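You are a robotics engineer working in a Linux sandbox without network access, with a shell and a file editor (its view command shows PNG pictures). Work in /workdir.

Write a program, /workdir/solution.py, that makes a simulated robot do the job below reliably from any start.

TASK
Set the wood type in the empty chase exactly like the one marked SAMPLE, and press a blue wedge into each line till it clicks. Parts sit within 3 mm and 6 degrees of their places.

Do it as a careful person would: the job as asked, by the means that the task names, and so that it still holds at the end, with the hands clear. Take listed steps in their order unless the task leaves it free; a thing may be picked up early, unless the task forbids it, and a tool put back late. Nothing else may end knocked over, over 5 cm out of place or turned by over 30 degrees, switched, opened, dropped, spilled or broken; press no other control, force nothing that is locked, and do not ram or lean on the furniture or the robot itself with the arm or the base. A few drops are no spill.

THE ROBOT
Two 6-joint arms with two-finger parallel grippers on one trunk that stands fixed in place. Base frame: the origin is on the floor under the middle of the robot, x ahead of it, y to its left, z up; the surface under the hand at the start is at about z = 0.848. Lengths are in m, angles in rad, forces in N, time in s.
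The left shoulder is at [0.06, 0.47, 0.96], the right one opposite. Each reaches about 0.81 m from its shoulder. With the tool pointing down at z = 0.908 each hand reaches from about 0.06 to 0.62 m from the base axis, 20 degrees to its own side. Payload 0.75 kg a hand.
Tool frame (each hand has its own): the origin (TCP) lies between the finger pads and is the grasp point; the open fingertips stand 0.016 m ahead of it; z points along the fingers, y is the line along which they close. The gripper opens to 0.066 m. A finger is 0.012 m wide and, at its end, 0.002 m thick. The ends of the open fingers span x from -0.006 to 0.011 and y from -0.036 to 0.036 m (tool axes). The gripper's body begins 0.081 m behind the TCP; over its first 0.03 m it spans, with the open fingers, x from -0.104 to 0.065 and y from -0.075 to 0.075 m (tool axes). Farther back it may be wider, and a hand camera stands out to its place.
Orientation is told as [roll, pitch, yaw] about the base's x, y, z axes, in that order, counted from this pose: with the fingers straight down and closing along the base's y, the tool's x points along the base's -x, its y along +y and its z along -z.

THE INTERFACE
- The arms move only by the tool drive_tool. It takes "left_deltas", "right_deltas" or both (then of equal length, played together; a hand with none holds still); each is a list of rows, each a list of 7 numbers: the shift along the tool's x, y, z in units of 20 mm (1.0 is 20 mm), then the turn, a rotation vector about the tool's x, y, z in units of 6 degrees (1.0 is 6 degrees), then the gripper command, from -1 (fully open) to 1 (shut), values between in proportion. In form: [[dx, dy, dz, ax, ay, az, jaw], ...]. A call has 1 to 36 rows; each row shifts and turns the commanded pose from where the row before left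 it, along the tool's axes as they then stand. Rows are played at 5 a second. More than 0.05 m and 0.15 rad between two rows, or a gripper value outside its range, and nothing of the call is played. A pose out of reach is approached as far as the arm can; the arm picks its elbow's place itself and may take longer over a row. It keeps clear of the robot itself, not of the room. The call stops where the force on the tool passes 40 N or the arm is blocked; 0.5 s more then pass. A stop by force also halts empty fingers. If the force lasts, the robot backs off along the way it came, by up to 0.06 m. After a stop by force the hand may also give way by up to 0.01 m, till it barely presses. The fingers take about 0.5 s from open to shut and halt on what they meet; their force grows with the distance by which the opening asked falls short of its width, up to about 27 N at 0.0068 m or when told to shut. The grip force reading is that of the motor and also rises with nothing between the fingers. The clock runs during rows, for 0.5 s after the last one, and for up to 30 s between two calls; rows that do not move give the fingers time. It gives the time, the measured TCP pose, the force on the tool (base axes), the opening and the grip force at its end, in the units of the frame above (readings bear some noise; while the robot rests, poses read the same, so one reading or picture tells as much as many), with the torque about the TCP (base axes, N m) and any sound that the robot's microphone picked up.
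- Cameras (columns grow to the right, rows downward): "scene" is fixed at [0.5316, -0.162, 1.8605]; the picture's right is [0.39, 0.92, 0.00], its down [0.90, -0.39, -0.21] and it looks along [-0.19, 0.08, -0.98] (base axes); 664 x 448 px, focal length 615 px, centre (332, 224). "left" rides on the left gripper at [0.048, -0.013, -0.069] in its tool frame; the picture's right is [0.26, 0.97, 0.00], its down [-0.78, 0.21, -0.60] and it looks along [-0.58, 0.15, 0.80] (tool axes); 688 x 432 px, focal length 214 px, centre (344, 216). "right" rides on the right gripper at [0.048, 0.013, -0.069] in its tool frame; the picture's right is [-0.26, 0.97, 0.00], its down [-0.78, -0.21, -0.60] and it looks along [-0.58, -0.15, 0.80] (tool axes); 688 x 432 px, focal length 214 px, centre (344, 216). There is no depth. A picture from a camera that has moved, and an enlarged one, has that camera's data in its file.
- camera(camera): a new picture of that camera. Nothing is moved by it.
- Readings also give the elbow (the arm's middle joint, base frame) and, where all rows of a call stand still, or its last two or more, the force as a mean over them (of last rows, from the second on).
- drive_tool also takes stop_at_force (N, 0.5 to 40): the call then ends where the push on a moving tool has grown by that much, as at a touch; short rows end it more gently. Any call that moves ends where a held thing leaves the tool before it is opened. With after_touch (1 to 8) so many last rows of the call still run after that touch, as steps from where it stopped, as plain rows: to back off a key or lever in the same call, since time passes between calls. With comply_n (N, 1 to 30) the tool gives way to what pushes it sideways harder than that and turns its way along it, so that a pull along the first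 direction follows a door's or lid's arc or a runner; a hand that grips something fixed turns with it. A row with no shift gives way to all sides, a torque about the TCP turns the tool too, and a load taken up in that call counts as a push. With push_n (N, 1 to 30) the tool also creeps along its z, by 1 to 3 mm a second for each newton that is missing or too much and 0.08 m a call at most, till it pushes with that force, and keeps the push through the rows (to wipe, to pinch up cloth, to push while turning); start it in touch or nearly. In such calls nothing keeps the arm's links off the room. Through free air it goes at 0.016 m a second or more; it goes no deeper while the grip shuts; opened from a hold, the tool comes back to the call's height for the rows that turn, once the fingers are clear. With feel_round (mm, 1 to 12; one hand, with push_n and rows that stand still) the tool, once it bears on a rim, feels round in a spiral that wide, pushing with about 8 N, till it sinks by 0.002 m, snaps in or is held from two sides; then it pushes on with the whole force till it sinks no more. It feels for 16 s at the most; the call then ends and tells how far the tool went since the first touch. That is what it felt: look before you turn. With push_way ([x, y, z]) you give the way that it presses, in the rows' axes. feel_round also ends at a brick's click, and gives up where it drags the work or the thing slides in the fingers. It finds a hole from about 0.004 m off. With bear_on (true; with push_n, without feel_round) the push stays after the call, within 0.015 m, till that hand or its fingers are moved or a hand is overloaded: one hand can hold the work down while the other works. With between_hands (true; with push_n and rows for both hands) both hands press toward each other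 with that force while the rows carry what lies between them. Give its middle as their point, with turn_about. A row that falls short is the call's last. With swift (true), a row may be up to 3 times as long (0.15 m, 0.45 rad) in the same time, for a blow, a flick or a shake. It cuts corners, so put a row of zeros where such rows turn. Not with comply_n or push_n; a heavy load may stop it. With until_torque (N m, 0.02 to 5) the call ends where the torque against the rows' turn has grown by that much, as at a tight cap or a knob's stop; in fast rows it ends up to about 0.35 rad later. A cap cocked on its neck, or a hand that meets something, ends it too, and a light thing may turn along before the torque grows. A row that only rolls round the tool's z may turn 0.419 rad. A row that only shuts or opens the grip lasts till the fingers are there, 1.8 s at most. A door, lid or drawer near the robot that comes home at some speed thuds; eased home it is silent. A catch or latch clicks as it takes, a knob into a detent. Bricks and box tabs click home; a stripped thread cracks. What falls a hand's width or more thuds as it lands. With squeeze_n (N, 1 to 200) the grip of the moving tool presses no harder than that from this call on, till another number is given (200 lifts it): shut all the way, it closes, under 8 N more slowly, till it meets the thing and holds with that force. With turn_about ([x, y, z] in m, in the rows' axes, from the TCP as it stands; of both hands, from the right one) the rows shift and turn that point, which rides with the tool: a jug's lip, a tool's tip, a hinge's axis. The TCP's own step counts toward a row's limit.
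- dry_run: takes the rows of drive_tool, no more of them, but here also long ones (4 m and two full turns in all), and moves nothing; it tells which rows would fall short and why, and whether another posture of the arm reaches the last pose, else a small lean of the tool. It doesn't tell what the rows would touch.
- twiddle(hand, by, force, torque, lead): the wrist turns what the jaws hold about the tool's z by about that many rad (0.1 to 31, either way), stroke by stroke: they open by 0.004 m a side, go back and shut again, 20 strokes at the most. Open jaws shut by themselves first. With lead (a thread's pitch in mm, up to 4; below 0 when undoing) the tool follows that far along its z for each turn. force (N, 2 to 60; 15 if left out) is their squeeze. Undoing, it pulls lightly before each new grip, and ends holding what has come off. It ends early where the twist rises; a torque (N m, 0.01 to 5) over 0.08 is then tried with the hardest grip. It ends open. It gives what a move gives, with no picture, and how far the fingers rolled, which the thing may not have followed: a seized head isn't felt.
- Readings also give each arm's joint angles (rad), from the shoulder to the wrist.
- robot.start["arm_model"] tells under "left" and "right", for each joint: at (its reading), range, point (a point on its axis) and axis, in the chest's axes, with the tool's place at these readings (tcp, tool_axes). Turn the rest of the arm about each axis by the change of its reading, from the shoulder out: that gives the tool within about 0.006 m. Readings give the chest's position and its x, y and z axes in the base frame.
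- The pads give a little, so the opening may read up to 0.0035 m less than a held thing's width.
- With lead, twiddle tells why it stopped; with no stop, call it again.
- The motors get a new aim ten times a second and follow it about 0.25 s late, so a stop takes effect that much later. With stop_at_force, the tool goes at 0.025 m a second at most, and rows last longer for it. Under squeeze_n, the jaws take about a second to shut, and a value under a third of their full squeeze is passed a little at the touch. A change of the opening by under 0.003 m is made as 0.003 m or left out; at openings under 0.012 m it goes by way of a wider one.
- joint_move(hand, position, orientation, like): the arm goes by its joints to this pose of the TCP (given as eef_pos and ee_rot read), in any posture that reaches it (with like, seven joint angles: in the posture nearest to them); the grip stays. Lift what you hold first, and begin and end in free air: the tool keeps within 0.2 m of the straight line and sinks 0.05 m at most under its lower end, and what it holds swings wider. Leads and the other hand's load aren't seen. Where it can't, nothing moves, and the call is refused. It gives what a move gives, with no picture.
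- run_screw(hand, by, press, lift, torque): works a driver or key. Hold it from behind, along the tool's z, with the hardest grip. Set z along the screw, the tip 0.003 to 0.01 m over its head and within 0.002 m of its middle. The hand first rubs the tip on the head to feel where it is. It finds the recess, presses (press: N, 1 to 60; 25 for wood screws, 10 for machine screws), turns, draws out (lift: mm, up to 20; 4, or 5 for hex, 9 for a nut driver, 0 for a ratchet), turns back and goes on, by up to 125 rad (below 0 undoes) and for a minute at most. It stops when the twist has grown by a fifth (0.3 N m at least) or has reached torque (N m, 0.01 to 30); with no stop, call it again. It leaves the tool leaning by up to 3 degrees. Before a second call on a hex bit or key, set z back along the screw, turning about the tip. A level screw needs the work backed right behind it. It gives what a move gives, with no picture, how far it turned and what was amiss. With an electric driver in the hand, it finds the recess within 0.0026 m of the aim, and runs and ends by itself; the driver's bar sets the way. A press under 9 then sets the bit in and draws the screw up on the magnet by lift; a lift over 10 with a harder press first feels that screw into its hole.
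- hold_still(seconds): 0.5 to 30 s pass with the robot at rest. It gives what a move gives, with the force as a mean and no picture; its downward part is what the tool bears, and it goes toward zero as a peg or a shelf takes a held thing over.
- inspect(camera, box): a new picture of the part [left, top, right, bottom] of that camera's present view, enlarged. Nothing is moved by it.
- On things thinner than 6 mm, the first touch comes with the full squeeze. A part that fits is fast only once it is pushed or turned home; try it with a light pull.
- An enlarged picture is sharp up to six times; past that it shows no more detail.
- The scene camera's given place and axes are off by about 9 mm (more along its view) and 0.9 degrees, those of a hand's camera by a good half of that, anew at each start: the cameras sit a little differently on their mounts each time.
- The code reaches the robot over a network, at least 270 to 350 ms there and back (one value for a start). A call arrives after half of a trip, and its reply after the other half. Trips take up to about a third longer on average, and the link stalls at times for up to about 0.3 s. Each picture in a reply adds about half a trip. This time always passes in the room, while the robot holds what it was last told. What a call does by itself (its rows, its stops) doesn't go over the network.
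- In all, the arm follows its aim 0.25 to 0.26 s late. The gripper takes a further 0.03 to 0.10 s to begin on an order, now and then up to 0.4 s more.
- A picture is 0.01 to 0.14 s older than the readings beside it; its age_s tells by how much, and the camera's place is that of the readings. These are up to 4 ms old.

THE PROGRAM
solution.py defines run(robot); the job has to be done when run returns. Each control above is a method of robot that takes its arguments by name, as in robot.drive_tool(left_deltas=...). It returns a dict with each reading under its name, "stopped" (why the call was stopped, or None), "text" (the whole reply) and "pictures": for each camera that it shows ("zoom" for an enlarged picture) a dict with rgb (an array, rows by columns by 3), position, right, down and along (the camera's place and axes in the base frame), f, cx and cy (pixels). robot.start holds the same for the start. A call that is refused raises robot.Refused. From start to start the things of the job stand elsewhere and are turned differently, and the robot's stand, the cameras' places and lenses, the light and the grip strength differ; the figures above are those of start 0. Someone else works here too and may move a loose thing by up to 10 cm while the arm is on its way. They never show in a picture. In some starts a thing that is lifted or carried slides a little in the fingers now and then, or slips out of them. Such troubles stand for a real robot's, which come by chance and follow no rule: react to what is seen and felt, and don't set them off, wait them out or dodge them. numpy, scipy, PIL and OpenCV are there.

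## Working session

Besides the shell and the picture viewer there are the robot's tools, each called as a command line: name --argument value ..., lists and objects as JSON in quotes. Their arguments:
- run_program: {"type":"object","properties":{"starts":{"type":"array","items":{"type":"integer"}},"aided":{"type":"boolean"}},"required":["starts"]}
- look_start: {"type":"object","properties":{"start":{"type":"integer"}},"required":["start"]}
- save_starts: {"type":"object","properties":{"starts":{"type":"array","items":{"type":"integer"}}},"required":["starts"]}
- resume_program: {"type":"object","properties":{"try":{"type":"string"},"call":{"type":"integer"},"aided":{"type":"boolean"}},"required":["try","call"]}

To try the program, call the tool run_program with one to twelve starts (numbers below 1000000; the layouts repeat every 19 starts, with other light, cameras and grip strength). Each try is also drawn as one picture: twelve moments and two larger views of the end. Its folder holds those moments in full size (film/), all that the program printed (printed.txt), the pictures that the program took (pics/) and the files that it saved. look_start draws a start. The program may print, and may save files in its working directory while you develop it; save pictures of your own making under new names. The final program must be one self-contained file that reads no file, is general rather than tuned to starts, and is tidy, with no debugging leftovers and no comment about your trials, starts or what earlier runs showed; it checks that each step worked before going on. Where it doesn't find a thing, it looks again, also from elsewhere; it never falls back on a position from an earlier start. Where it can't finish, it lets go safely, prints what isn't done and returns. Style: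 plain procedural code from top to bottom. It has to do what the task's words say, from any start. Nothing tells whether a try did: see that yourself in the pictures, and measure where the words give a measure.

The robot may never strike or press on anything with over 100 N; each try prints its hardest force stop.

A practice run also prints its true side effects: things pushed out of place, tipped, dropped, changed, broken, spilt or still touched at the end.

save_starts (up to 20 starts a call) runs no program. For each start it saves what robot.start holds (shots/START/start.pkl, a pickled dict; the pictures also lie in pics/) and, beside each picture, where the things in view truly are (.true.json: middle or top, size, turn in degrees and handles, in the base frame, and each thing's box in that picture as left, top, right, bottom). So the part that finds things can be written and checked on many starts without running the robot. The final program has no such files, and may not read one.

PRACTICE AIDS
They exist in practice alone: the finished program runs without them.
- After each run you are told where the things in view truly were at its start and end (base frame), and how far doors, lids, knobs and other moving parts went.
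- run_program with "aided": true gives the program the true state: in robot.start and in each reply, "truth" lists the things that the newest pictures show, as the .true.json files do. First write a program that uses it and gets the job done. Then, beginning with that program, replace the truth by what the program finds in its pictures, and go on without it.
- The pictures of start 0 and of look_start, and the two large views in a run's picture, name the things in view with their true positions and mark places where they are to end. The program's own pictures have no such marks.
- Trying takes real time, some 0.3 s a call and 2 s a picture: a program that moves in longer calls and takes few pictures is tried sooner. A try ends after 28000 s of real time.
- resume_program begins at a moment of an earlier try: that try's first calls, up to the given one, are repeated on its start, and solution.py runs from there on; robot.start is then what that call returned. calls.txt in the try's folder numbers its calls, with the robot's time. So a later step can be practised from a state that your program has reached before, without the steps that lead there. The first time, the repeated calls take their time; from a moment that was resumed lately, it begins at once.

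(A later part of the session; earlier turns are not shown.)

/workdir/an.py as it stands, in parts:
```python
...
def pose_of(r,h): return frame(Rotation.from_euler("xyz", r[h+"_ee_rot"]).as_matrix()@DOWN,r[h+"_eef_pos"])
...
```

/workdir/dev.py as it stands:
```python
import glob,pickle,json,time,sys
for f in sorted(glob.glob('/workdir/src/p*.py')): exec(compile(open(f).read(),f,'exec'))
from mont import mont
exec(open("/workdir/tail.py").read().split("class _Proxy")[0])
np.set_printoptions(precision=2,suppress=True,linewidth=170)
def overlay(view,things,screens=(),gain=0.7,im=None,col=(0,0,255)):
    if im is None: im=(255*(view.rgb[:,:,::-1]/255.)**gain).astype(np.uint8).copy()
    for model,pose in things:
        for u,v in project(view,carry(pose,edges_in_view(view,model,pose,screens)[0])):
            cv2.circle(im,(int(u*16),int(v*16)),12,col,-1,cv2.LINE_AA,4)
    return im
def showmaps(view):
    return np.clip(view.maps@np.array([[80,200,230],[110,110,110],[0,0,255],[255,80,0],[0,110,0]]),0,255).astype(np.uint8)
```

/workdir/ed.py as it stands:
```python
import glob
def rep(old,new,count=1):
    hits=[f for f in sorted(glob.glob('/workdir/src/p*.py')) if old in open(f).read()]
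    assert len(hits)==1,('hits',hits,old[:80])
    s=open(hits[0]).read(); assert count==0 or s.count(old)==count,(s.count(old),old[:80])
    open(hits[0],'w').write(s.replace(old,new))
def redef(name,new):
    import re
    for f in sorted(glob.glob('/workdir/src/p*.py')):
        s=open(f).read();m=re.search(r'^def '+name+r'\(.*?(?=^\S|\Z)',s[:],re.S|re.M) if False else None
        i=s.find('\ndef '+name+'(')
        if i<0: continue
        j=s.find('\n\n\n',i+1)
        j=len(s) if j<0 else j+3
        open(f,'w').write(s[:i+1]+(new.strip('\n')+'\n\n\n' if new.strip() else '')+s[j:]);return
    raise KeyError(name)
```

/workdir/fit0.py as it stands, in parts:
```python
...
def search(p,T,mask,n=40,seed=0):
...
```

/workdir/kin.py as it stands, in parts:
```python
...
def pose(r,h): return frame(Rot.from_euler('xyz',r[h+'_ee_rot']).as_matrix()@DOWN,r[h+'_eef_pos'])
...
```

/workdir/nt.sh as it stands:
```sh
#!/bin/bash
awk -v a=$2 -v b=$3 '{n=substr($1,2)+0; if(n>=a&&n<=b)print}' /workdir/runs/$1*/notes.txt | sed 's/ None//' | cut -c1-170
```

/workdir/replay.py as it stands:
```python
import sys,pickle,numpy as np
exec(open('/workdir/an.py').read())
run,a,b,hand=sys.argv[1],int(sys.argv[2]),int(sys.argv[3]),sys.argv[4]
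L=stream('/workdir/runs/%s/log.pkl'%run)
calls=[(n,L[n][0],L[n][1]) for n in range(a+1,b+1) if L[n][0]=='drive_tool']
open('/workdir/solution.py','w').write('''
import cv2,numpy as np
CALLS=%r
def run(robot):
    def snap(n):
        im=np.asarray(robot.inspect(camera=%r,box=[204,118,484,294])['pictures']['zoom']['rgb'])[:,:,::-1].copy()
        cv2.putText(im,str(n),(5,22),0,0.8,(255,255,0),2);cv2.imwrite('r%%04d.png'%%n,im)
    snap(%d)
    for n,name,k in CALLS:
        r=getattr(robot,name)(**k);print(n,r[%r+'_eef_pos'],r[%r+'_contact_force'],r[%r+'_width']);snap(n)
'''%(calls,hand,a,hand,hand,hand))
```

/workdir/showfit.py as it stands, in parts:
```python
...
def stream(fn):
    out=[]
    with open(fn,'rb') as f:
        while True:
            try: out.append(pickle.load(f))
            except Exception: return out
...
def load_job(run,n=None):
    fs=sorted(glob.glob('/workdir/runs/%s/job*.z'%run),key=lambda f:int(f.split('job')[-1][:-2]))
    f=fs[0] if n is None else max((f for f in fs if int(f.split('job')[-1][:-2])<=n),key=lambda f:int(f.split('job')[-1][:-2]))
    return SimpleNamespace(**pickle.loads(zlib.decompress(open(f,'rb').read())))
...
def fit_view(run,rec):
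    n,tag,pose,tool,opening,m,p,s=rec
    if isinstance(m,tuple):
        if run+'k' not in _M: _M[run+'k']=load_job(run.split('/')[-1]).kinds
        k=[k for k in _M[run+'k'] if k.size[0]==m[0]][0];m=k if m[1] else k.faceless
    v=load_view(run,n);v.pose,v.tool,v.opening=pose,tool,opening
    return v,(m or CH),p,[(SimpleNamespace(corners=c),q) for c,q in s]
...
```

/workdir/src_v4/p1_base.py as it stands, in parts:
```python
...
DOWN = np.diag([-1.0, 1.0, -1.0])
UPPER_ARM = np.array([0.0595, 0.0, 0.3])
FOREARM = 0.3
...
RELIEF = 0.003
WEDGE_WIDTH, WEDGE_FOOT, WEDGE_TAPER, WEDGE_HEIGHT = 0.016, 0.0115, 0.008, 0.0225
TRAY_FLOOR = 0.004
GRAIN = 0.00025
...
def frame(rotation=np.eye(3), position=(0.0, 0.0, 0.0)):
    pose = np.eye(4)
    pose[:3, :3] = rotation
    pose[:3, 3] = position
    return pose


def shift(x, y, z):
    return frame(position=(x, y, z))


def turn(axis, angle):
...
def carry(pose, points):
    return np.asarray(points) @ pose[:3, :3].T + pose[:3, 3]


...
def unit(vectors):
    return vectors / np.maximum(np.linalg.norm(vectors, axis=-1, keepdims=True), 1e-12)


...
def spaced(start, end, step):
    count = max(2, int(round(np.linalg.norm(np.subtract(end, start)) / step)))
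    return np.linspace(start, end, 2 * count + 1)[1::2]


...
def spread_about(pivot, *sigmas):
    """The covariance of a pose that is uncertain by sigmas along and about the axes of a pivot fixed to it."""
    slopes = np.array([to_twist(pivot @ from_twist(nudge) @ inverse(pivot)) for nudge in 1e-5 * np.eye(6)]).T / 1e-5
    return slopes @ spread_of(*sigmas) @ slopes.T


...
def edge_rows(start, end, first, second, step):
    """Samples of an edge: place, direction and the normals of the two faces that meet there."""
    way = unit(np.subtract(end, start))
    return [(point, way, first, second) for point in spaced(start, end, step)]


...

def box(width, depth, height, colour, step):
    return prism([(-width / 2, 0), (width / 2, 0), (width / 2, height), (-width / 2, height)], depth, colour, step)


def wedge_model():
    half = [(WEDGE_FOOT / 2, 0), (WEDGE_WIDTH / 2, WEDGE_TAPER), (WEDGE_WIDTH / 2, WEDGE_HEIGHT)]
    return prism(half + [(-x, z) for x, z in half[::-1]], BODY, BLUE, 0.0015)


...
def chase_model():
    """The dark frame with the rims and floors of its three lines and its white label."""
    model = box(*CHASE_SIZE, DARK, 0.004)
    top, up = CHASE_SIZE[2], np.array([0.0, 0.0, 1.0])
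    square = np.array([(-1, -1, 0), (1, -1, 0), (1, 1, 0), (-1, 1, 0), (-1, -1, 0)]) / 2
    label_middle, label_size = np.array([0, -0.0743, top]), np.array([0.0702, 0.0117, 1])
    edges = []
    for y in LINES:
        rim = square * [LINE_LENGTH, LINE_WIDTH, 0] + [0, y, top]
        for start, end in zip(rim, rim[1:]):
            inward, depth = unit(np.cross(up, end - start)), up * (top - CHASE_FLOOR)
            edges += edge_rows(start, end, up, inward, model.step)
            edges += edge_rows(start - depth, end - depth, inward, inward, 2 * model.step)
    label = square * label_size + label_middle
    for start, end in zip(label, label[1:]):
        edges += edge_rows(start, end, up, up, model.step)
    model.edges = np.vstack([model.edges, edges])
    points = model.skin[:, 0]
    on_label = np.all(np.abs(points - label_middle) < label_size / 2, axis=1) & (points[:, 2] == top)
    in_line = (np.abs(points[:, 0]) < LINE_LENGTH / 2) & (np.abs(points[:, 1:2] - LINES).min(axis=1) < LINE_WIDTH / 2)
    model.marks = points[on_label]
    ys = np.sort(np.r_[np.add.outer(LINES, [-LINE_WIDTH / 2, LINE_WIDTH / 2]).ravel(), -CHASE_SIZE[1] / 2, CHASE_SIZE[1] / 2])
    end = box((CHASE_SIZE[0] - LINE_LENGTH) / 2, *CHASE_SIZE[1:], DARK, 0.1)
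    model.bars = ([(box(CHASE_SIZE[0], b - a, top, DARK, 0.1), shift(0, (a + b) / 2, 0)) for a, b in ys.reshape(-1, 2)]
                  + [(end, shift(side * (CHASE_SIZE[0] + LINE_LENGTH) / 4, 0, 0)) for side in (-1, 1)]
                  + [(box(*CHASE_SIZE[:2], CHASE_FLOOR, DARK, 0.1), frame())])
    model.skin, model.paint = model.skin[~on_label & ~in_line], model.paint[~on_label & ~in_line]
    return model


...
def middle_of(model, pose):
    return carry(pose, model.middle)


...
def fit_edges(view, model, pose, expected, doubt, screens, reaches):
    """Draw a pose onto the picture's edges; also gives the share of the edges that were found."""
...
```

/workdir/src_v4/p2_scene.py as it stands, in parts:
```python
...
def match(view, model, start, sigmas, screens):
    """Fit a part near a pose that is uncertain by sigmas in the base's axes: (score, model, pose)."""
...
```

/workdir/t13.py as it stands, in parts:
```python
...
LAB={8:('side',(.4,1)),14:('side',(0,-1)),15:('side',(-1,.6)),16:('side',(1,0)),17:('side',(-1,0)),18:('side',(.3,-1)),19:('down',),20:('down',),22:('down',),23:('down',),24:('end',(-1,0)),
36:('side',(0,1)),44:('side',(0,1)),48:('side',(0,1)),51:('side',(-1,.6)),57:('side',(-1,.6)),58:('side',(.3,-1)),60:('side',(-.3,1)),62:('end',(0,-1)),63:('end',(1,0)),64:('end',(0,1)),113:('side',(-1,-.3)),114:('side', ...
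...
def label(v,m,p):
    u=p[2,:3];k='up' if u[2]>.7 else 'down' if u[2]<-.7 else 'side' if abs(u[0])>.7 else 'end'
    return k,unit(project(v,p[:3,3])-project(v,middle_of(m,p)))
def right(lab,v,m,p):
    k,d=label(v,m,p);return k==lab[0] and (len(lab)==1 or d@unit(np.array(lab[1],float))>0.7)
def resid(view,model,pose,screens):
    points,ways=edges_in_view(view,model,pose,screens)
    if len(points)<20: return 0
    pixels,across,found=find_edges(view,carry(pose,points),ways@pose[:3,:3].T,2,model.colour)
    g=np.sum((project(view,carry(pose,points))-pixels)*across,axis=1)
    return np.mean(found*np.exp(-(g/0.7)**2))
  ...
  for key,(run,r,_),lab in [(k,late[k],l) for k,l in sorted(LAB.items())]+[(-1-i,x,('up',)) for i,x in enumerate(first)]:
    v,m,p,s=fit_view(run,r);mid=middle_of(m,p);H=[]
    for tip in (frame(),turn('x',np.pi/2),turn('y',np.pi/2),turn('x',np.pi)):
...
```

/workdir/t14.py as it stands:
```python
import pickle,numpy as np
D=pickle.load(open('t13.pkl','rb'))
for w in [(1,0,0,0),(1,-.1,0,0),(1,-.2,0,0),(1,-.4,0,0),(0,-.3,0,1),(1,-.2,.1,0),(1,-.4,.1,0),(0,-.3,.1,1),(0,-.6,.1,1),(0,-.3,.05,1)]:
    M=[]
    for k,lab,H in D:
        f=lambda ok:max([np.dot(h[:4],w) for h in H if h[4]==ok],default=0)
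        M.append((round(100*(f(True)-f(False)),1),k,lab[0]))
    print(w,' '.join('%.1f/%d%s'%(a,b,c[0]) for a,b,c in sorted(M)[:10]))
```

View /workdir/v/f.png

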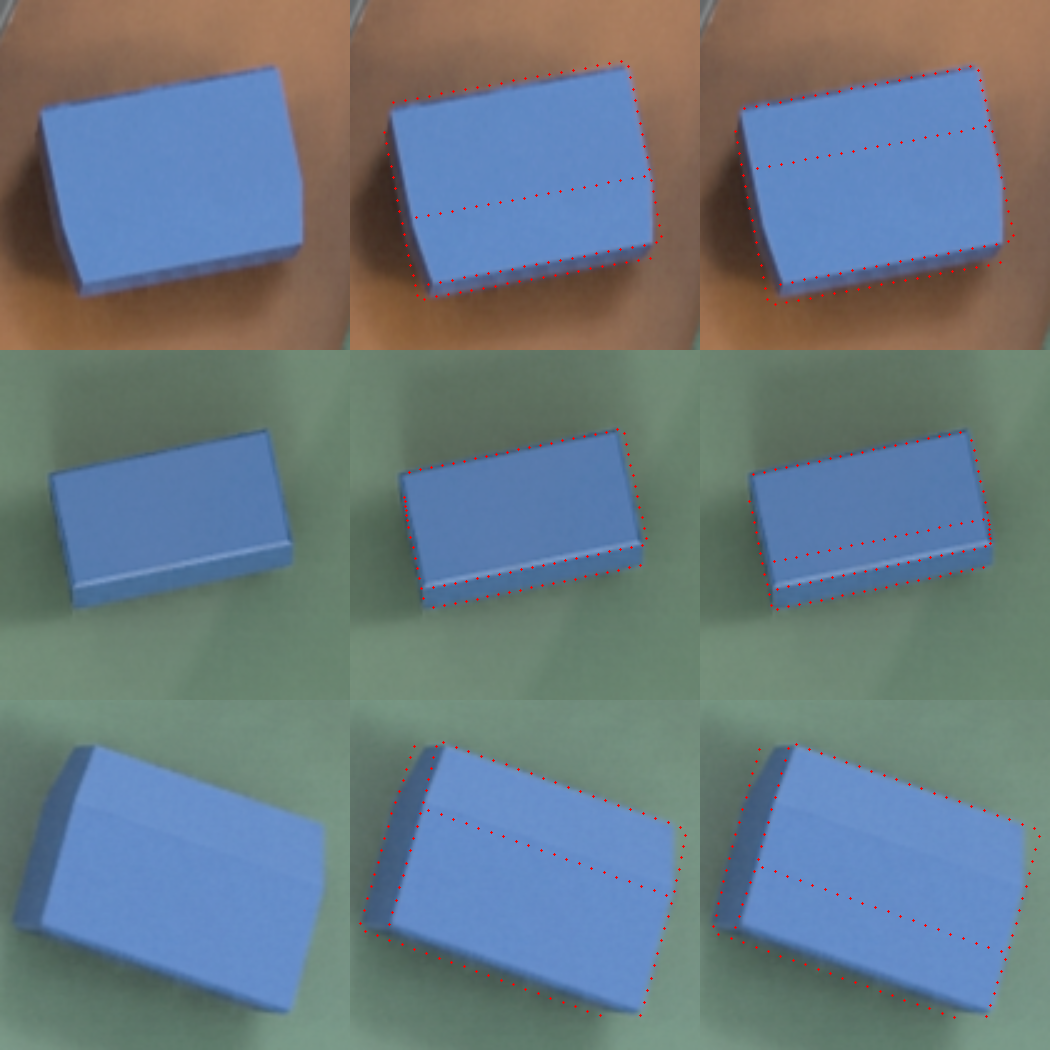

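```bash
cd /workdir && cat > e1.py <<'E'
from ed import *
redef('prism','''
def solid(levels, colour, step):
    """A convex body through level rectangles, each given by width, depth and height, from the foot up."""
    rings = [SQUARE * [width, depth, 0] + [0, 0, height] for width, depth, height in levels]
    faces = [rings[0][::-1], rings[-1]]
    faces += [(low[k - 1], low[k], high[k], high[k - 1]) for low, high in zip(rings, rings[1:]) for k in range(4)]
    borders, skin = {}, []
    for a, b, c, d in faces:
        normal = unit(np.cross(b - a, c - b))
        borders.update({(tuple(start), tuple(end)): normal for start, end in ((a, b), (b, c), (c, d), (d, a))})
        skin += [(point, normal) for ends in zip(spaced(a, d, step), spaced(b, c, step)) for point in spaced(*ends, step)]
    edges = [row for start, end in borders if start < end
             for row in edge_rows(start, end, borders[start, end], borders[end, start], step)]
    corners = np.vstack(rings)
    size = np.ptp(corners, axis=0)
    model = SimpleNamespace(edges=np.array(edges), skin=np.array(skin), paint=np.full(len(skin), colour),
                            colour=colour, size=size, middle=size * [0, 0, 0.5], step=step, marks=np.zeros((0, 3)),
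                            corners=corners, symmetric=True, glyph=None)
    model.kind = model.faceless = model
    return model
''')
redef('box','''
def box(width, depth, height, colour, step):
    return solid([(width, depth, 0), (width, depth, height)], colour, step)
''')
redef('wedge_model','')
rep('wedge_model()','solid(WEDGE, BLUE, 0.0015)')
rep('''WEDGE_WIDTH, WEDGE_FOOT, WEDGE_TAPER, WEDGE_HEIGHT = 0.016, 0.0115, 0.008, 0.0225
''','''WEDGE_WIDTH, WEDGE_HEIGHT = 0.016, 0.0225
WEDGE = ((0.0115, BODY, 0.0), (WEDGE_WIDTH, BODY, 0.008), (WEDGE_WIDTH, BODY, WEDGE_HEIGHT))
''')
rep('''UPPER_ARM = np''','''SQUARE = np.array([(-0.5, -0.5, 0), (0.5, -0.5, 0), (0.5, 0.5, 0), (-0.5, 0.5, 0)])
UPPER_ARM = np''')
rep('''    square = np.array([(-1, -1, 0), (1, -1, 0), (1, 1, 0), (-1, 1, 0), (-1, -1, 0)]) / 2
''','')
rep('rim = square *','rim = SQUARE *');rep('label = square *','label = SQUARE *')
rep('zip(rim, rim[1:])','zip(rim, np.roll(rim, -1, axis=0))');rep('zip(label, label[1:])','zip(label, np.roll(label, -1, axis=0))')
E
python3 e1.py; cat > t16.py <<'E'
exec(open('t13.py').read().split("if __name__=='__main__':\n  out")[0])
from scipy.optimize import minimize
def W(x): x=np.array(x)/1e3;return solid([(x[0],x[1],0),(x[2],x[3],x[4]),(x[2],x[3],x[5])],BLUE,0.0015)
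x0=np.array([11.5,27.5,16,30,8,22]);m0=W(x0);S=[]
for key,lab in LAB.items():
    if lab[0]=='up' and key%2: continue
    run,r,_=late[key]
    v,m,p,s=fit_view(run,r);job=load_job(run.split('/')[-1]);H=[]
    tip={'up':frame(),'end':turn('x',np.pi/2),'side':turn('y',np.pi/2),'down':turn('x',np.pi)}[lab[0]]
    mid=middle_of(m,p);ray=mid-v.pose[:3,3];z=job.table+(0 if 36<=key<=57 else TRAY_FLOOR)+np.abs(tip[2,:3])@m0.size/2;mid=mid+ray*(z-mid[2])/ray[2]
    for yaw in np.arange(8)*np.pi/4:
        sc,_,q=match(v,m0,shift(*mid)@turn('z',yaw)@tip@shift(*-m0.middle),(0.003,0.003,1e-5,1e-5,1e-5,0.3),s)
        if right(lab,v,m0,q): H.append((sc,q))
    S.append((v,max(H,key=lambda h:h[0])[1],s))
def f(x):
    m=W(x);t=0
    for v,q,s in S:
        d=spread_about(frame(q[:3,:3].T,m.middle),0.003,0.003,1e-5,1e-5,1e-5,0.1)
        t+=resid(v,m,fit_edges(v,m,q,q,d,s,(3,2,2))[0],s)
    return t/len(S)
x=x0.astype(float);print(f([11.5,30,16,30,8,22.5]),f(x))
for it in range(3):
    for j in range(6):
        ds=np.array([-1,-.5,0,.5,1])*(1.5 if j in(0,1,4) else .6)/(1+it*.5);ys=[f(x+d*np.eye(6)[j]) for d in ds];c=np.polyfit(ds,ys,2)
        x[j]+=np.clip(-c[1]/2/c[0],ds[0],ds[-1]) if c[0]<0 else ds[np.argmax(ys)]
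    print(x,f(x))
E
export OMP_NUM_THREADS=1; time python3 t16.py
```

```text
0.546094983068218 0.6128786034429536
[11.64 27.84 16.06 30.02  6.52 21.68] 0.6895115343078821
[11.19 27.75 16.06 30.06  6.71 21.95] 0.7120502057318534
[11.27 27.73 16.06 30.1   6.87 21.97] 0.7311326354744602
real	0m29.573s
user	0m28.661s
sys	0m0.550s
```

```bash
cd /workdir && cat > e2.py <<'E'
from ed import *
rep('''WEDGE_WIDTH, WEDGE_HEIGHT = 0.016, 0.0225
WEDGE = ((0.0115, BODY, 0.0), (WEDGE_WIDTH, BODY, 0.008), (WEDGE_WIDTH, BODY, WEDGE_HEIGHT))
''','''WEDGE_WIDTH, WEDGE_HEIGHT = 0.016, 0.022
WEDGE = ((0.0112, 0.0277, 0.0), (WEDGE_WIDTH, BODY, 0.007), (WEDGE_WIDTH, BODY, WEDGE_HEIGHT))
''')
E
python3 e2.py; sed -i "s/    v,m,p,s=fit_view(run,r);mid=middle_of(m,p);H=\[\]/    v,m,p,s=fit_view(run,r);m=solid(WEDGE,BLUE,0.0015);mid=middle_of(m,p);H=[]/" t13.py; export OMP_NUM_THREADS=1; python3 t13.py; sed -i 's/for w in \[.*\]:/for w in [(1,0,0,0),(1,-.05,0,0),(1,-.1,0,0),(1,-.2,0,0),(1,0,.1,0),(1,-.05,.1,0),(1,-.1,.1,0),(0,-.1,.1,1),(0,-.1,.2,1)]:/' t14.py; python3 t14.py
```

```text
(1, 0, 0, 0) -0.7/22d -0.1/19d -0.0/20d 0.2/23d 0.8/115d 1.0/-6u 1.2/-36u 1.4/-25u 1.5/-22u 1.5/32u
(1, -0.05, 0, 0) 1.0/-6u 1.6/-36u 1.6/-11u 1.6/-10u 1.6/117u 1.7/-28u 1.7/-25u 1.7/-16u 1.7/10u 1.8/-4u
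(1, -0.1, 0, 0) 1.1/-6u 1.6/-16u 1.6/-10u 1.7/-28u 1.7/-11u 1.7/10u 1.7/117u 2.0/-35u 2.0/-25u 2.0/-4u
(1, -0.2, 0, 0) 1.2/-6u 1.4/-16u 1.4/-10u 1.6/-28u 1.6/10u 1.8/-11u 1.9/2u 1.9/117u 2.0/-29u 2.0/-7u
(1, 0, 0.1, 0) -1.4/22d -0.1/19d 0.5/20d 0.8/23d 1.3/115d 2.3/-25u 2.4/-47u 2.5/-6u 2.8/-18u 3.2/69u
(1, -0.05, 0.1, 0) 1.6/22d 2.5/-6u 2.6/-25u 3.0/-47u 3.5/13u 3.6/-16u 3.6/20d 3.8/-46u 3.8/-35u 3.8/-11u
(1, -0.1, 0.1, 0) 2.6/-6u 2.8/-25u 3.5/-16u 3.5/13u 3.6/-47u 3.9/-35u 3.9/-11u 4.1/-10u 4.1/32u 4.2/-28u
(0, -0.1, 0.1, 1) 0.7/-6u 1.4/13u 1.5/-25u 1.5/-5u 1.6/-47u 1.9/-35u 1.9/2u 2.0/-16u 2.1/-17u 2.1/26u
(0, -0.1, 0.2, 1) 2.0/-47u 2.2/-6u 2.5/-25u 2.7/13u 3.7/-26u 3.8/-35u 3.8/-5u 3.9/-17u 3.9/-16u 4.0/-46u
```

```bash
cd /workdir && cat > rel.py <<'E'
exec(open('an.py').read())
R=[]
for run in sorted(glob.glob('/workdir/runs/019*')+glob.glob('/workdir/runs/020*')):
    name=run.split('/')[-1];N=open(run+'/notes.txt').read().split('\n');nn=[(int(l.split()[0][1:]),l) for l in N if l.startswith('#')]
    L=stream(run+'/log.pkl')
    for h in SIDE:
        K=[k for k,x in enumerate(L) if h+'_deltas' in x[1]]
        for a,b,c in zip(K,K[1:],K[2:]):
            if L[a][1][h+'_deltas'][-1][6]>0.99 and L[b][1][h+'_deltas'][0][6]<0.9 and L[a][2][h+'_width']>0.01 and len(L[b][1][h+'_deltas'])==2:
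                A,B,C=[pose_of(L[k][2],h) for k in (a,b,c)];y=A[:3,1];x=np.cross(y,[0,0,1])
                st=[l for n,l in nn if n<a and 'STEP' in l][-1];ns=[l for n,l in nn if c<n<c+9 and ('UNSOUND' in l)]
                d=lambda P:np.array([x,y,[0,0,1]])@(carry(P,PAD)-carry(A,PAD))*1e3
                R.append((name,b,h,st.split()[3],'True' in st,d(B),d(C),(L[b][2][h+'_width']-L[a][2][h+'_width'])*1e3,bool(ns)))
for fin in (True,False):
    D=np.array([np.r_[r[5],r[6],r[7]] for r in R if r[4]==fin]);print(fin,len(D),D.mean(0),D.std(0),np.abs(D).max(0))
for r in R:
    if r[8] or (r[0]=='020_start18' and r[1]==716) or abs(r[5][:2]).max()>3.5: print(*r)
E
export OMP_NUM_THREADS=1; python3 rel.py; ./nt.sh 020_start29 60 86 | grep -v check; ./nt.sh 019_start5 700 722 | grep -v check;./nt.sh 020_start25 620 641 | grep -v check
```

```text
True 303 [ 1.23  0.37 -0.6   1.7   0.01 32.49 12.43] [7.22 4.04 1.56 7.33 4.38 9.02 1.89] [56.28 41.15 16.45 57.32 43.32 45.5  13.2 ]
False 274 [-0.06  0.32 -2.74 -0.02  0.03 31.46 12.88] [2.37 2.89 3.05 2.64 3.32 6.   0.84] [36.46 46.4  29.28 36.43 46.52 38.69 13.4 ]
019_start1 144 right 31.13 True [20.38 -0.83  0.01] [21.43 -0.33 -0.61] 4.899999999999998 False
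019_start1 279 right 23.91 True [ 11.72 -11.49  -1.15] [ 12.2  -11.94  -1.26] 4.899999999999998 False
019_start1 360 right 19.51 True [-12.09  -6.96  -0.3 ] [-12.43  -7.33   0.09] 4.899999999999998 False
019_start1 481 right 31.13 True [  3.89 -13.28   0.61] [  4.08 -15.19  -0.  ] 4.899999999999998 False
019_start1 523 right 13.56 True [-7.23 41.15  0.66] [-7.95 43.32  0.99] 4.899999999999998 False
019_start1 626 right 19.51 True [-32.43  -6.81   0.49] [-33.01  -7.28   0.77] 4.899999999999998 False
019_start1 727 right 28.55 True [-6.08  4.2   0.53] [-6.31  3.87  0.87] 4.899999999999998 False
019_start1 782 right 26.71 True [ 8.07  1.47 -0.46] [ 8.75  2.04 -0.28] 4.899999999999998 False
019_start13 1330 left 23.03 False [ 6.58 -4.56 -0.  ] [ 7.92 -4.74 -0.14] 4.999999999999997 False
019_start13 1492 left 30.59 False [-36.46  46.4   -1.41] [-36.43  46.52  -1.93] 4.999999999999997 False
019_start13 84 right 26.97 True [0.32 4.07 0.4 ] [ 0.35  2.76 35.2 ] 12.6 False
019_start13 122 right 30.59 True [49.09 26.67  1.64] [48.79 26.51  1.87] 4.999999999999997 False
019_start13 1055 right 23.03 False [ -3.1    0.25 -11.89] [-5.18  3.02 21.59] 12.900000000000002 True
019_start13 1657 right 18.89 True [-6.24  0.05 -0.13] [-5.97  0.64 -0.13] 4.999999999999997 False
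019_start5 231 right 23.38 True [ 27.15 -14.9  -16.45] [ 27.29 -14.72 -16.75] 4.899999999999998 False
019_start5 417 right 29.06 True [56.28 -4.85 -0.75] [57.32 -5.19 -1.13] 4.899999999999998 False
019_start5 715 right 16.00 True [ 1.27 -1.54 -9.75] [  1.49  -1.87 -10.73] 4.899999999999998 True
019_start5 882 right 16.00 True [55.08 -8.71  2.01] [56.43 -9.18  1.54] 4.899999999999998 False
019_start8 145 right 31.12 True [49.24 26.32 -0.63] [49.63 26.1  -0.63] 5.1000000000000005 False
019_start8 550 right 23.49 True [47.68 28.44 -0.05] [48.52 27.95 -0.55] 5.1000000000000005 False
020_start18 539 left 31.49 False [  6.55  -2.35 -29.28] [ 7.91 -3.64 -6.81] 12.900000000000002 False
020_start18 716 left 16.00 False [ 0.12  0.14 -0.61] [ 1.19  0.72 38.11] 12.900000000000002 False
020_start18 1061 right 16.00 True [-4.73 -1.78  0.16] [-6.17 -1.83 33.77] 13.200000000000003 False
020_start23 119 right 26.90 True [ 5.1   0.79 -1.8 ] [ 4.69  0.72 32.91] 12.999999999999998 False
020_start25 635 left 16.00 True [ 1.19 -0.67 -3.56] [-0.35 -5.68 33.05] 13.100000000000001 True
020_start25 191 right 31.02 True [0.99 3.87 0.25] [ 0.69  5.54 35.15] 13.100000000000001 False
020_start25 214 right 23.35 True [0.4  3.59 0.46] [-1.07  3.38 35.58] 12.500000000000004 False
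020_start25 356 right 31.02 True [0.49 4.19 0.72] [ 1.01  5.94 35.8 ] 13.100000000000001 False
020_start25 655 right 16.00 False [ 1.15 -0.87 -1.  ] [-6.01 -3.8  32.99] 12.499999999999996 True
020_start25 677 right 26.75 False [ 0.93  0.65 -7.28] [ 1.84  1.73 27.41] 13.100000000000001 True
020_start28 554 right 24.17 True [0.68 3.32 0.28] [ 1.53  0.74 35.46] 12.599999999999996 True
#60 identify 31.47 [494.5 227.3 874.1] -88.97 [-0.0 0.0 1.0] [98.5 98.5]
#61 identify 16.00 [326.3 223.7 874.1] -88.92 [-0.0 -0.0 1.0] [97.2 97.2]
#62 identify 26.46 [330.1 8.2 874.1] -89.10 [0.0 0.0 1.0] [98.1 98.1]
#62 survey 19 missing 0
#62 STEP left 16.00 [381.7 63.8] [326.0 118.0] cost 0.60 tilt [11.3 15.0] False [-0.1 -0.3 0.9] [0.0 0.0 1.0]
#64 rough left 16.00 blur 16.05 [7.4 -22.6 -11.4 -55.5 -42.8 34.2] 1.00
#66 astray left 16.00 blur 3.70 [0.8 6.7 -9.0 266.2 -89.3 32.9] 0.99
#70 at grasp [1.4 -0.2 -2.1 2.0 3.8 1.3]
#71 shut 28.80 30.00 32.50
#73 held left 16.00 [-2.7 0.8 1.4 -3.1 47.1 -8.8] 0.98
#75 held left 16.00 [2.0 0.2 -2.5 6.1 -56.5 -2.5] 1.00
#77 put 3.00 [1.6 -0.0 1.3 6.0 -11.8 -3.1] (-0.40 -1.50 6.20)
#82 chase [398.2 -180.6 870.1] -90.16 0.97
#84 identify 16.00 [332.1 127.0 881.6] -79.31 [1.0 0.0 0.1] [85.9 98.5]
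#84 survey 19 missing 0
#84 STEP left 16.00 [332.1 127.0] [330.0 118.1] cost 5.07 tilt [26.0 -39.4] False [1.0 0.0 0.1] [0.4 0.0 0.9]
#86 astray left 16.00 blur 3.87 [-9.1 3.9 2.4 78.2 130.8 14.6] 0.92
#701 chase [369.8 -263.6 852.7] -81.37 0.98
#702 survey 2 missing 0
#702 STEP right 16.00 [496.5 -9.4] [359.8 -197.5] cost 1.07 tilt [30.0 30.0] True [-0.0 -0.0 1.0] [0.0 0.0 1.0]
#704 sight right 16.00 blur 2.39 [0.0 0.5 -2.7 1.6 -15.5 -4.6] 0.99
#710 at grasp [0.5 1.0 -2.3 -4.8 0.3 -2.6]
#711 shut 28.90 30.00 28.30
#713 held right 16.00 [-1.0 -0.4 -0.2 0.4 16.3 -2.2] 1.00
#714 INJECT 16.00 [362.0 -197.5 930.3]
#716 SETBACK a part slipped out of the fingers
#719 chase [369.8 -263.6 852.7] -81.36 0.97
#719 DOUBT 19.36 0.84 0.64
#719 UNSOUND [0.1 0.1 0.0 0.0 0.0 1.4] 19.36 0.78
#721 identify 16.00 [359.5 -190.4 866.5] 99.54 [0.5 -0.0 0.9] [88.0 99.8]
#722 identify 19.36 [314.1 -261.7 887.8] 116.86 [-0.4 0.4 0.8] [62.3 76.7]
#620 at grasp [0.3 -0.8 -0.3 3.0 0.3 0.4]
#621 shut 28.80 30.00 28.90
#623 held left 16.00 [-1.2 0.4 2.2 -0.4 47.3 1.7] 0.99
#625 sight left 179.10 blur 2.14 [-0.5 0.1 -0.7 -1.9 1.2 6.2] 0.98
#626 held left 16.00 [0.6 0.4 0.2 0.2 -46.3 1.9] 0.95
#633 seat [-0.8 -0.0 2.7 0.2 0.5 -3.6] (-12.40 19.50 -1.40)
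#634 seat [-1.4 0.2 -0.3 -3.1 -7.2 2.4] (0.20 -2.20 6.70)
#639 chase [358.5 -124.8 838.4] -95.09 0.99
#639 UNSOUND [-8.4 -0.6 -0.0 0.0 -0.0 0.3] 16.00 0.87
#641 identify 16.00 [364.6 -42.4 862.3] -120.60 [-0.9 -0.2 0.3] [85.8 96.5]
#641 survey 2 missing 0
#641 STEP right 16.00 [364.6 -42.4] [401.4 54.0] cost 4.66 tilt [9.9 -39.4] False [-0.9 -0.2 0.3] [-0.4 0.0 0.9]
```

```bash
cd /workdir && sed -n 70,82p runs/020_start29/calls.txt | cut -c1-100; python3 replay.py 020_start29 75 79 left; cat grid.py; python3 showfit.py 020_start29 66 73 75 84
```

```text
70 89.2 s drive_tool
71 91.1 s drive_tool
72 92.7 s drive_tool
73 93.0 s inspect
74 95.3 s drive_tool
75 95.6 s inspect
76 97.7 s drive_tool
77 99.3 s drive_tool
78 100.8 s drive_tool
79 102.4 s drive_tool
80 106.0 s drive_tool
81 106.3 s camera
82 106.8 s inspect
import sys,cv2,glob,numpy as np
ims=[cv2.resize(cv2.imread(f),(430,270),interpolation=cv2.INTER_AREA) for f in sorted(glob.glob(sys.argv[1]))][-9:]
while len(ims)%3: ims.append(ims[0]*0)
cv2.imwrite('/workdir/v/f.png',np.vstack([np.hstack(ims[i:i+3]) for i in range(0,len(ims),3)]))
```

View /workdir/v/f.png

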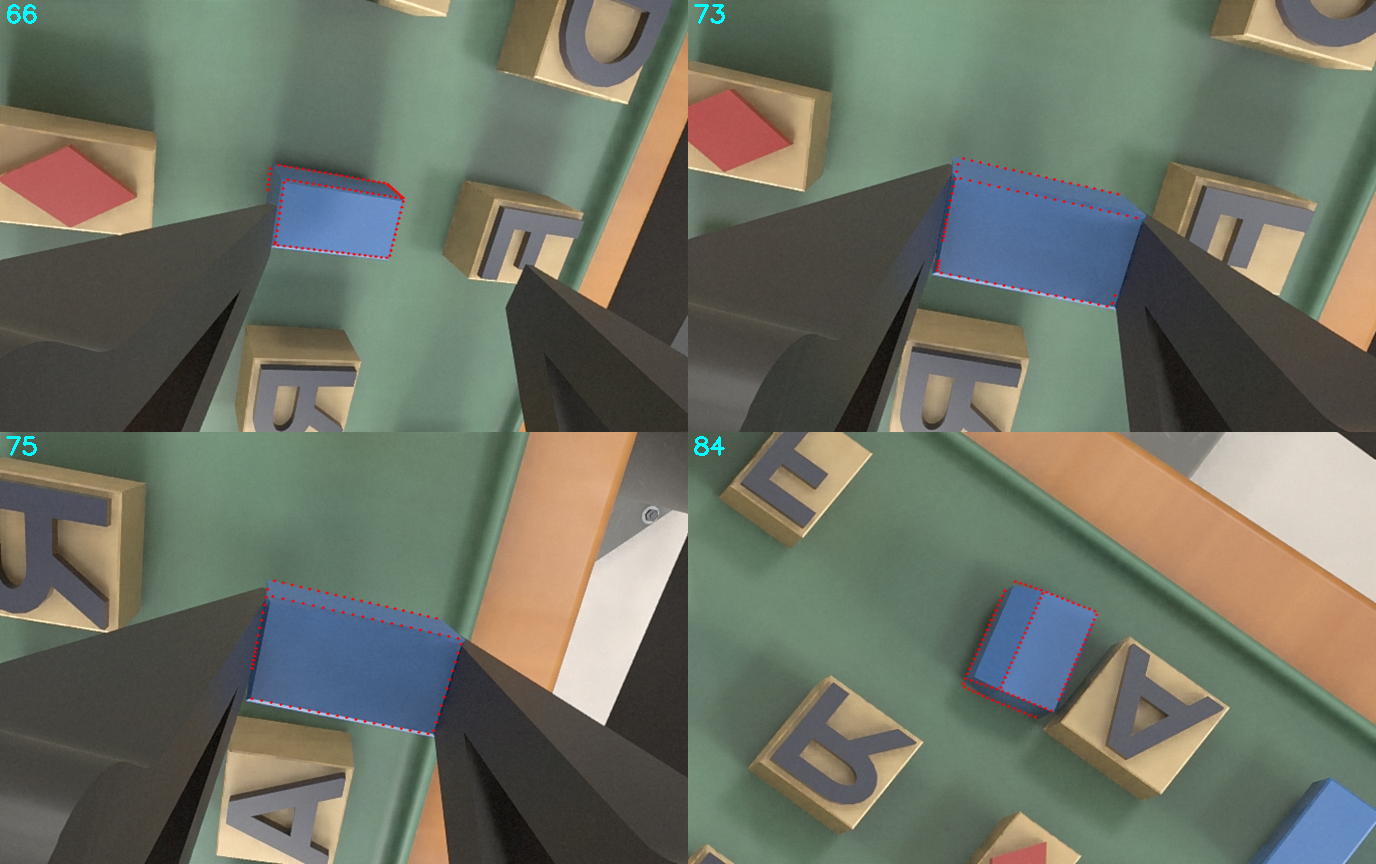

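resume_program --try "020_start29" --call 75

```text
start 29: the program ran to its end; ended at 105 s after 9 calls; force stops 0; side effects: none; picture: runs/022_start29/film.png
truly, at the start (base frame, m): empty type chase middle [0.384, -0.182, 0.861], turned -90.0 degrees; letter c block middle [0.48, 0.117, 0.869], turned -89.0 degrees; letter r block middle [0.368, 0.115, 0.869], turned -89.0 degrees; letter a block middle [0.477, 0.225, 0.869], turned -89.0 degrees; letter f block middle [0.424, 0.116, 0.869], turned -89.0 degrees; letter t block middle [0.365, 0.222, 0.869], turned -89.0 degrees; diamond ornament block middle [0.425, 0.062, 0.869], turned -89.0 degrees; letter f block middle [0.313, 0.059, 0.869], turned -89.0 degrees; letter a block middle [0.478, 0.171, 0.869], turned -89.0 degrees; letter i block middle [0.37, 0.007, 0.869], turned -89.0 degrees; letter r block middle [0.421, 0.224, 0.869], turned -89.0 degrees; diamond ornament block middle [0.366, 0.168, 0.869], turned -89.0 degrees; letter t block middle [0.426, 0.008, 0.869], turned -89.0 degrees; letter o block middle [0.482, 0.009, 0.869], turned -89.0 degrees; letter d block middle [0.314, 0.005, 0.869], turned -89.0 degrees; letter a block middle [0.31, 0.167, 0.869], turned -89.0 degrees
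truly, at the end (base frame, m): empty type chase middle [0.384, -0.182, 0.861], turned -90.0 degrees; letter c block middle [0.48, 0.117, 0.869], turned -89.0 degrees; letter r block middle [0.368, 0.114, 0.869], turned -89.0 degrees; letter a block middle [0.477, 0.225, 0.869], turned -89.0 degrees; letter f block middle [0.424, 0.116, 0.869], turned -89.0 degrees; letter t block middle [0.365, 0.222, 0.869], turned -89.0 degrees; diamond ornament block middle [0.425, 0.062, 0.869], turned -89.0 degrees; letter f block middle [0.313, 0.059, 0.869], turned -89.0 degrees; letter a block middle [0.478, 0.171, 0.869], turned -89.0 degrees; letter i block middle [0.37, 0.007, 0.869], turned -89.0 degrees; letter r block middle [0.421, 0.224, 0.869], turned -89.0 degrees; diamond ornament block middle [0.366, 0.168, 0.869], turned -89.0 degrees; letter t block middle [0.426, 0.008, 0.869], turned -89.0 degrees; letter o block middle [0.482, 0.009, 0.869], turned -89.0 degrees; letter d block middle [0.314, 0.005, 0.869], turned -89.0 degrees; letter a block middle [0.31, 0.167, 0.869], turned -89.0 degrees
76 [0.3068, 0.1192, 0.9083] [2.6, -3.7, 5.6] 0.0288
77 [0.3074, 0.119, 0.8974] [1.5, -0.9, 4.9] 0.0288
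78 [0.3075, 0.1191, 0.8968] [3.0, -1.0, 5.1] 0.0418
79 [0.309, 0.1189, 0.9352] [0.0, -0.8, -8.6] 0.0418
```

```bash
cd /workdir && python3 grid.py 'runs/022_start29/r0*.png'
```

```text
(no output)
```

View /workdir/v/f.png

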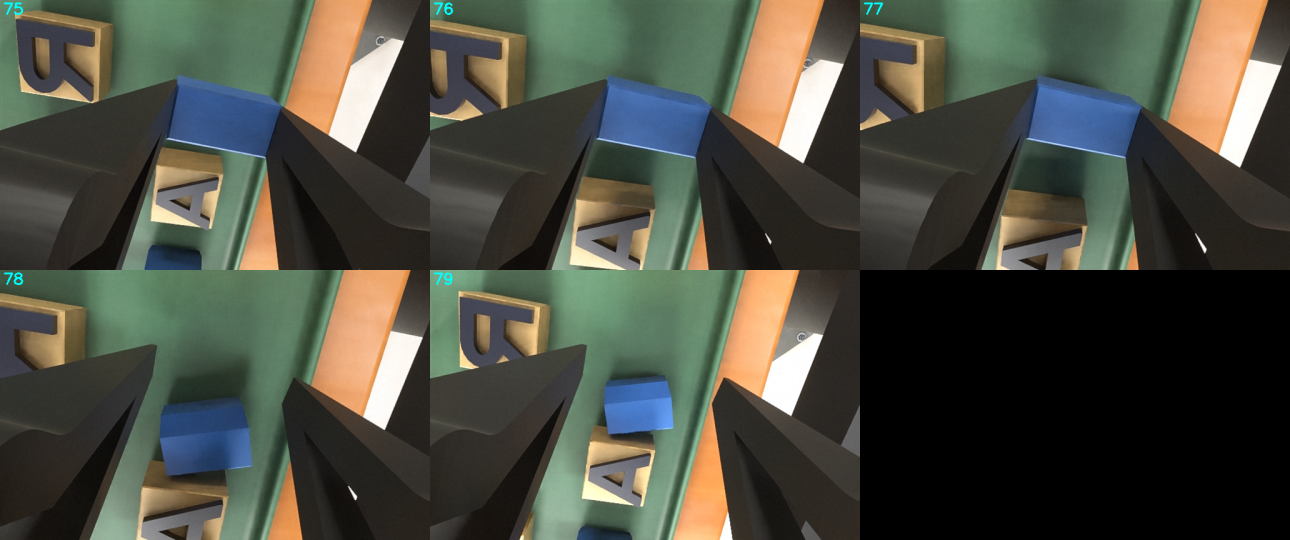

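```bash
cd /workdir && grep -B22 -A22 "did not click" runs/020_start29/notes.txt | grep -v check | cut -c1-120; cat > pd.py <<'E'
import glob,re,numpy as np
D=[]
for f in sorted(glob.glob('/workdir/runs/0[12][0-9]*/notes.txt')):
    L=open(f).read().split('\n')
    for a,b in zip(L,L[1:]):
        if ' put ' in a and ' put ' in b:
            g=lambda l:(float(re.search(r'\[(.*?)\]',l).group(1).split()[2]),float(l.split()[-1][:-1]))
            D.append((g(a)[0]-g(b)[0],g(b)[1]-g(a)[1]))
D=np.array(D);print(len(D));e=np.arange(-1,6.1,.5)
for lo in e: 
    m=(D[:,0]>=lo)&(D[:,0]<lo+.5)
    if m.any(): print(lo,m.sum(),np.round(np.sort(D[m,1]),1).tolist()[:30])
E
python3 pd.py
```

```text
#796 held left 16.00 [-1.1 0.7 2.6 -1.4 15.4 -4.3] 0.99
#802 seat [1.7 -1.9 -0.6 -3.8 2.9 5.6] (-13.80 23.40 -2.40)
#803 seat [0.8 -2.1 -2.0 2.8 0.4 3.0] (9.60 -11.50 13.30)
#808 chase [397.8 -180.7 870.1] -90.18 1.00
#809 survey 0 missing 0
#811 sight right 179.10 blur 2.27 [0.1 -0.4 0.2 -3.9 1.6 -0.9] 0.99
#814 press 0 [0.3 0.3 -0.1] (1.10 1.50 4.20)
#815 press 2 [0.2 0.3 -0.7] (5.70 7.20 12.60)
#816 press 4 [0.3 0.2 -0.8] (5.20 7.50 16.60)
#817 press 6 [0.3 0.1 -0.8] (0.00 -0.80 16.70)
#818 press 8 [0.3 0.1 -0.8] (3.40 4.30 18.80)
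#819 press 10 [0.3 -0.0 -0.9] (3.80 5.00 22.60)
#820 press 12 [0.4 -0.4 -1.1] (0.40 1.40 24.70)
#821 press 14 [0.5 -0.5 -1.2] (6.90 10.30 33.70)
#822 press 16 [0.5 -0.6 -1.1] (-2.60 -3.30 30.30)
#823 press 18 [0.5 -0.6 -1.2] (5.00 7.70 38.40)
#824 SETBACK a wedge did not click
#827 chase [397.8 -180.7 870.1] -90.19 1.00
#828 survey 0 missing 0
#830 sight right 179.10 blur 2.11 [0.1 -0.4 -1.2 7.0 -6.0 2.2] 1.00
#833 press 0 [0.2 1.4 2.4] (2.60 4.80 8.50)
#834 press 2 [0.5 1.7 1.9] (6.10 10.80 14.20)
#835 press 4 [0.8 2.5 1.3] (2.20 5.70 14.90)
#836 press 6 [0.2 1.3 1.5] (1.00 4.80 17.10)
#837 press 8 [0.3 1.6 1.5] (1.10 3.10 19.00)
#838 !! None (heard: snap)
#838 press 10 [0.2 1.5 0.8] (-2.90 -2.20 20.00)
#842 chase [397.8 -180.7 870.1] -90.18 1.00
#843 survey 0 missing 0
#843 DONE
248
-1.0 5 [-2.0, -1.1, 1.3, 1.5, 2.9]
-0.5 30 [-3.6, -2.2, -1.0, -0.9, -0.8, -0.2, 0.4, 0.6, 0.7, 1.1, 1.2, 1.2, 1.5, 1.6, 1.6, 2.0, 2.3, 2.3, 3.0, 3.2, 3.5, 3.6, 3.7, 4.1, 4.2, 4.5, 5.4, 6.5, 7.5, 8.8]
0.0 130 [-4.9, -2.3, -1.6, -1.3, -1.2, -1.0, -0.9, -0.4, -0.1, -0.1, -0.1, 0.0, 0.4, 0.5, 0.5, 0.8, 0.9, 1.0, 1.1, 1.3, 1.5, 1.6, 1.6, 1.6, 1.7, 1.8, 1.9, 2.0, 2.1, 2.3]
0.5 42 [-0.7, -0.2, 0.8, 1.6, 1.6, 1.8, 2.0, 2.3, 2.6, 2.6, 2.7, 2.7, 2.7, 2.9, 3.0, 3.3, 3.4, 4.6, 4.7, 4.7, 4.7, 5.1, 5.2, 5.5, 5.8, 5.9, 5.9, 6.7, 6.8, 7.3]
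1.0 23 [-3.6, 1.8, 2.2, 3.5, 4.2, 4.4, 4.6, 5.0, 5.1, 5.1, 5.2, 5.4, 6.1, 6.1, 6.3, 6.4, 6.5, 6.6, 7.5, 7.9, 7.9, 9.3, 9.7]
1.5 4 [6.1, 7.0, 8.2, 9.2]
2.0 1 [8.1]
2.5 2 [0.8, 9.4]
3.0 3 [-0.1, 0.1, 1.3]
3.5 1 [1.7]
4.0 1 [0.3]
4.5 2 [-1.7, -1.6]
5.0 1 [0.9]
```

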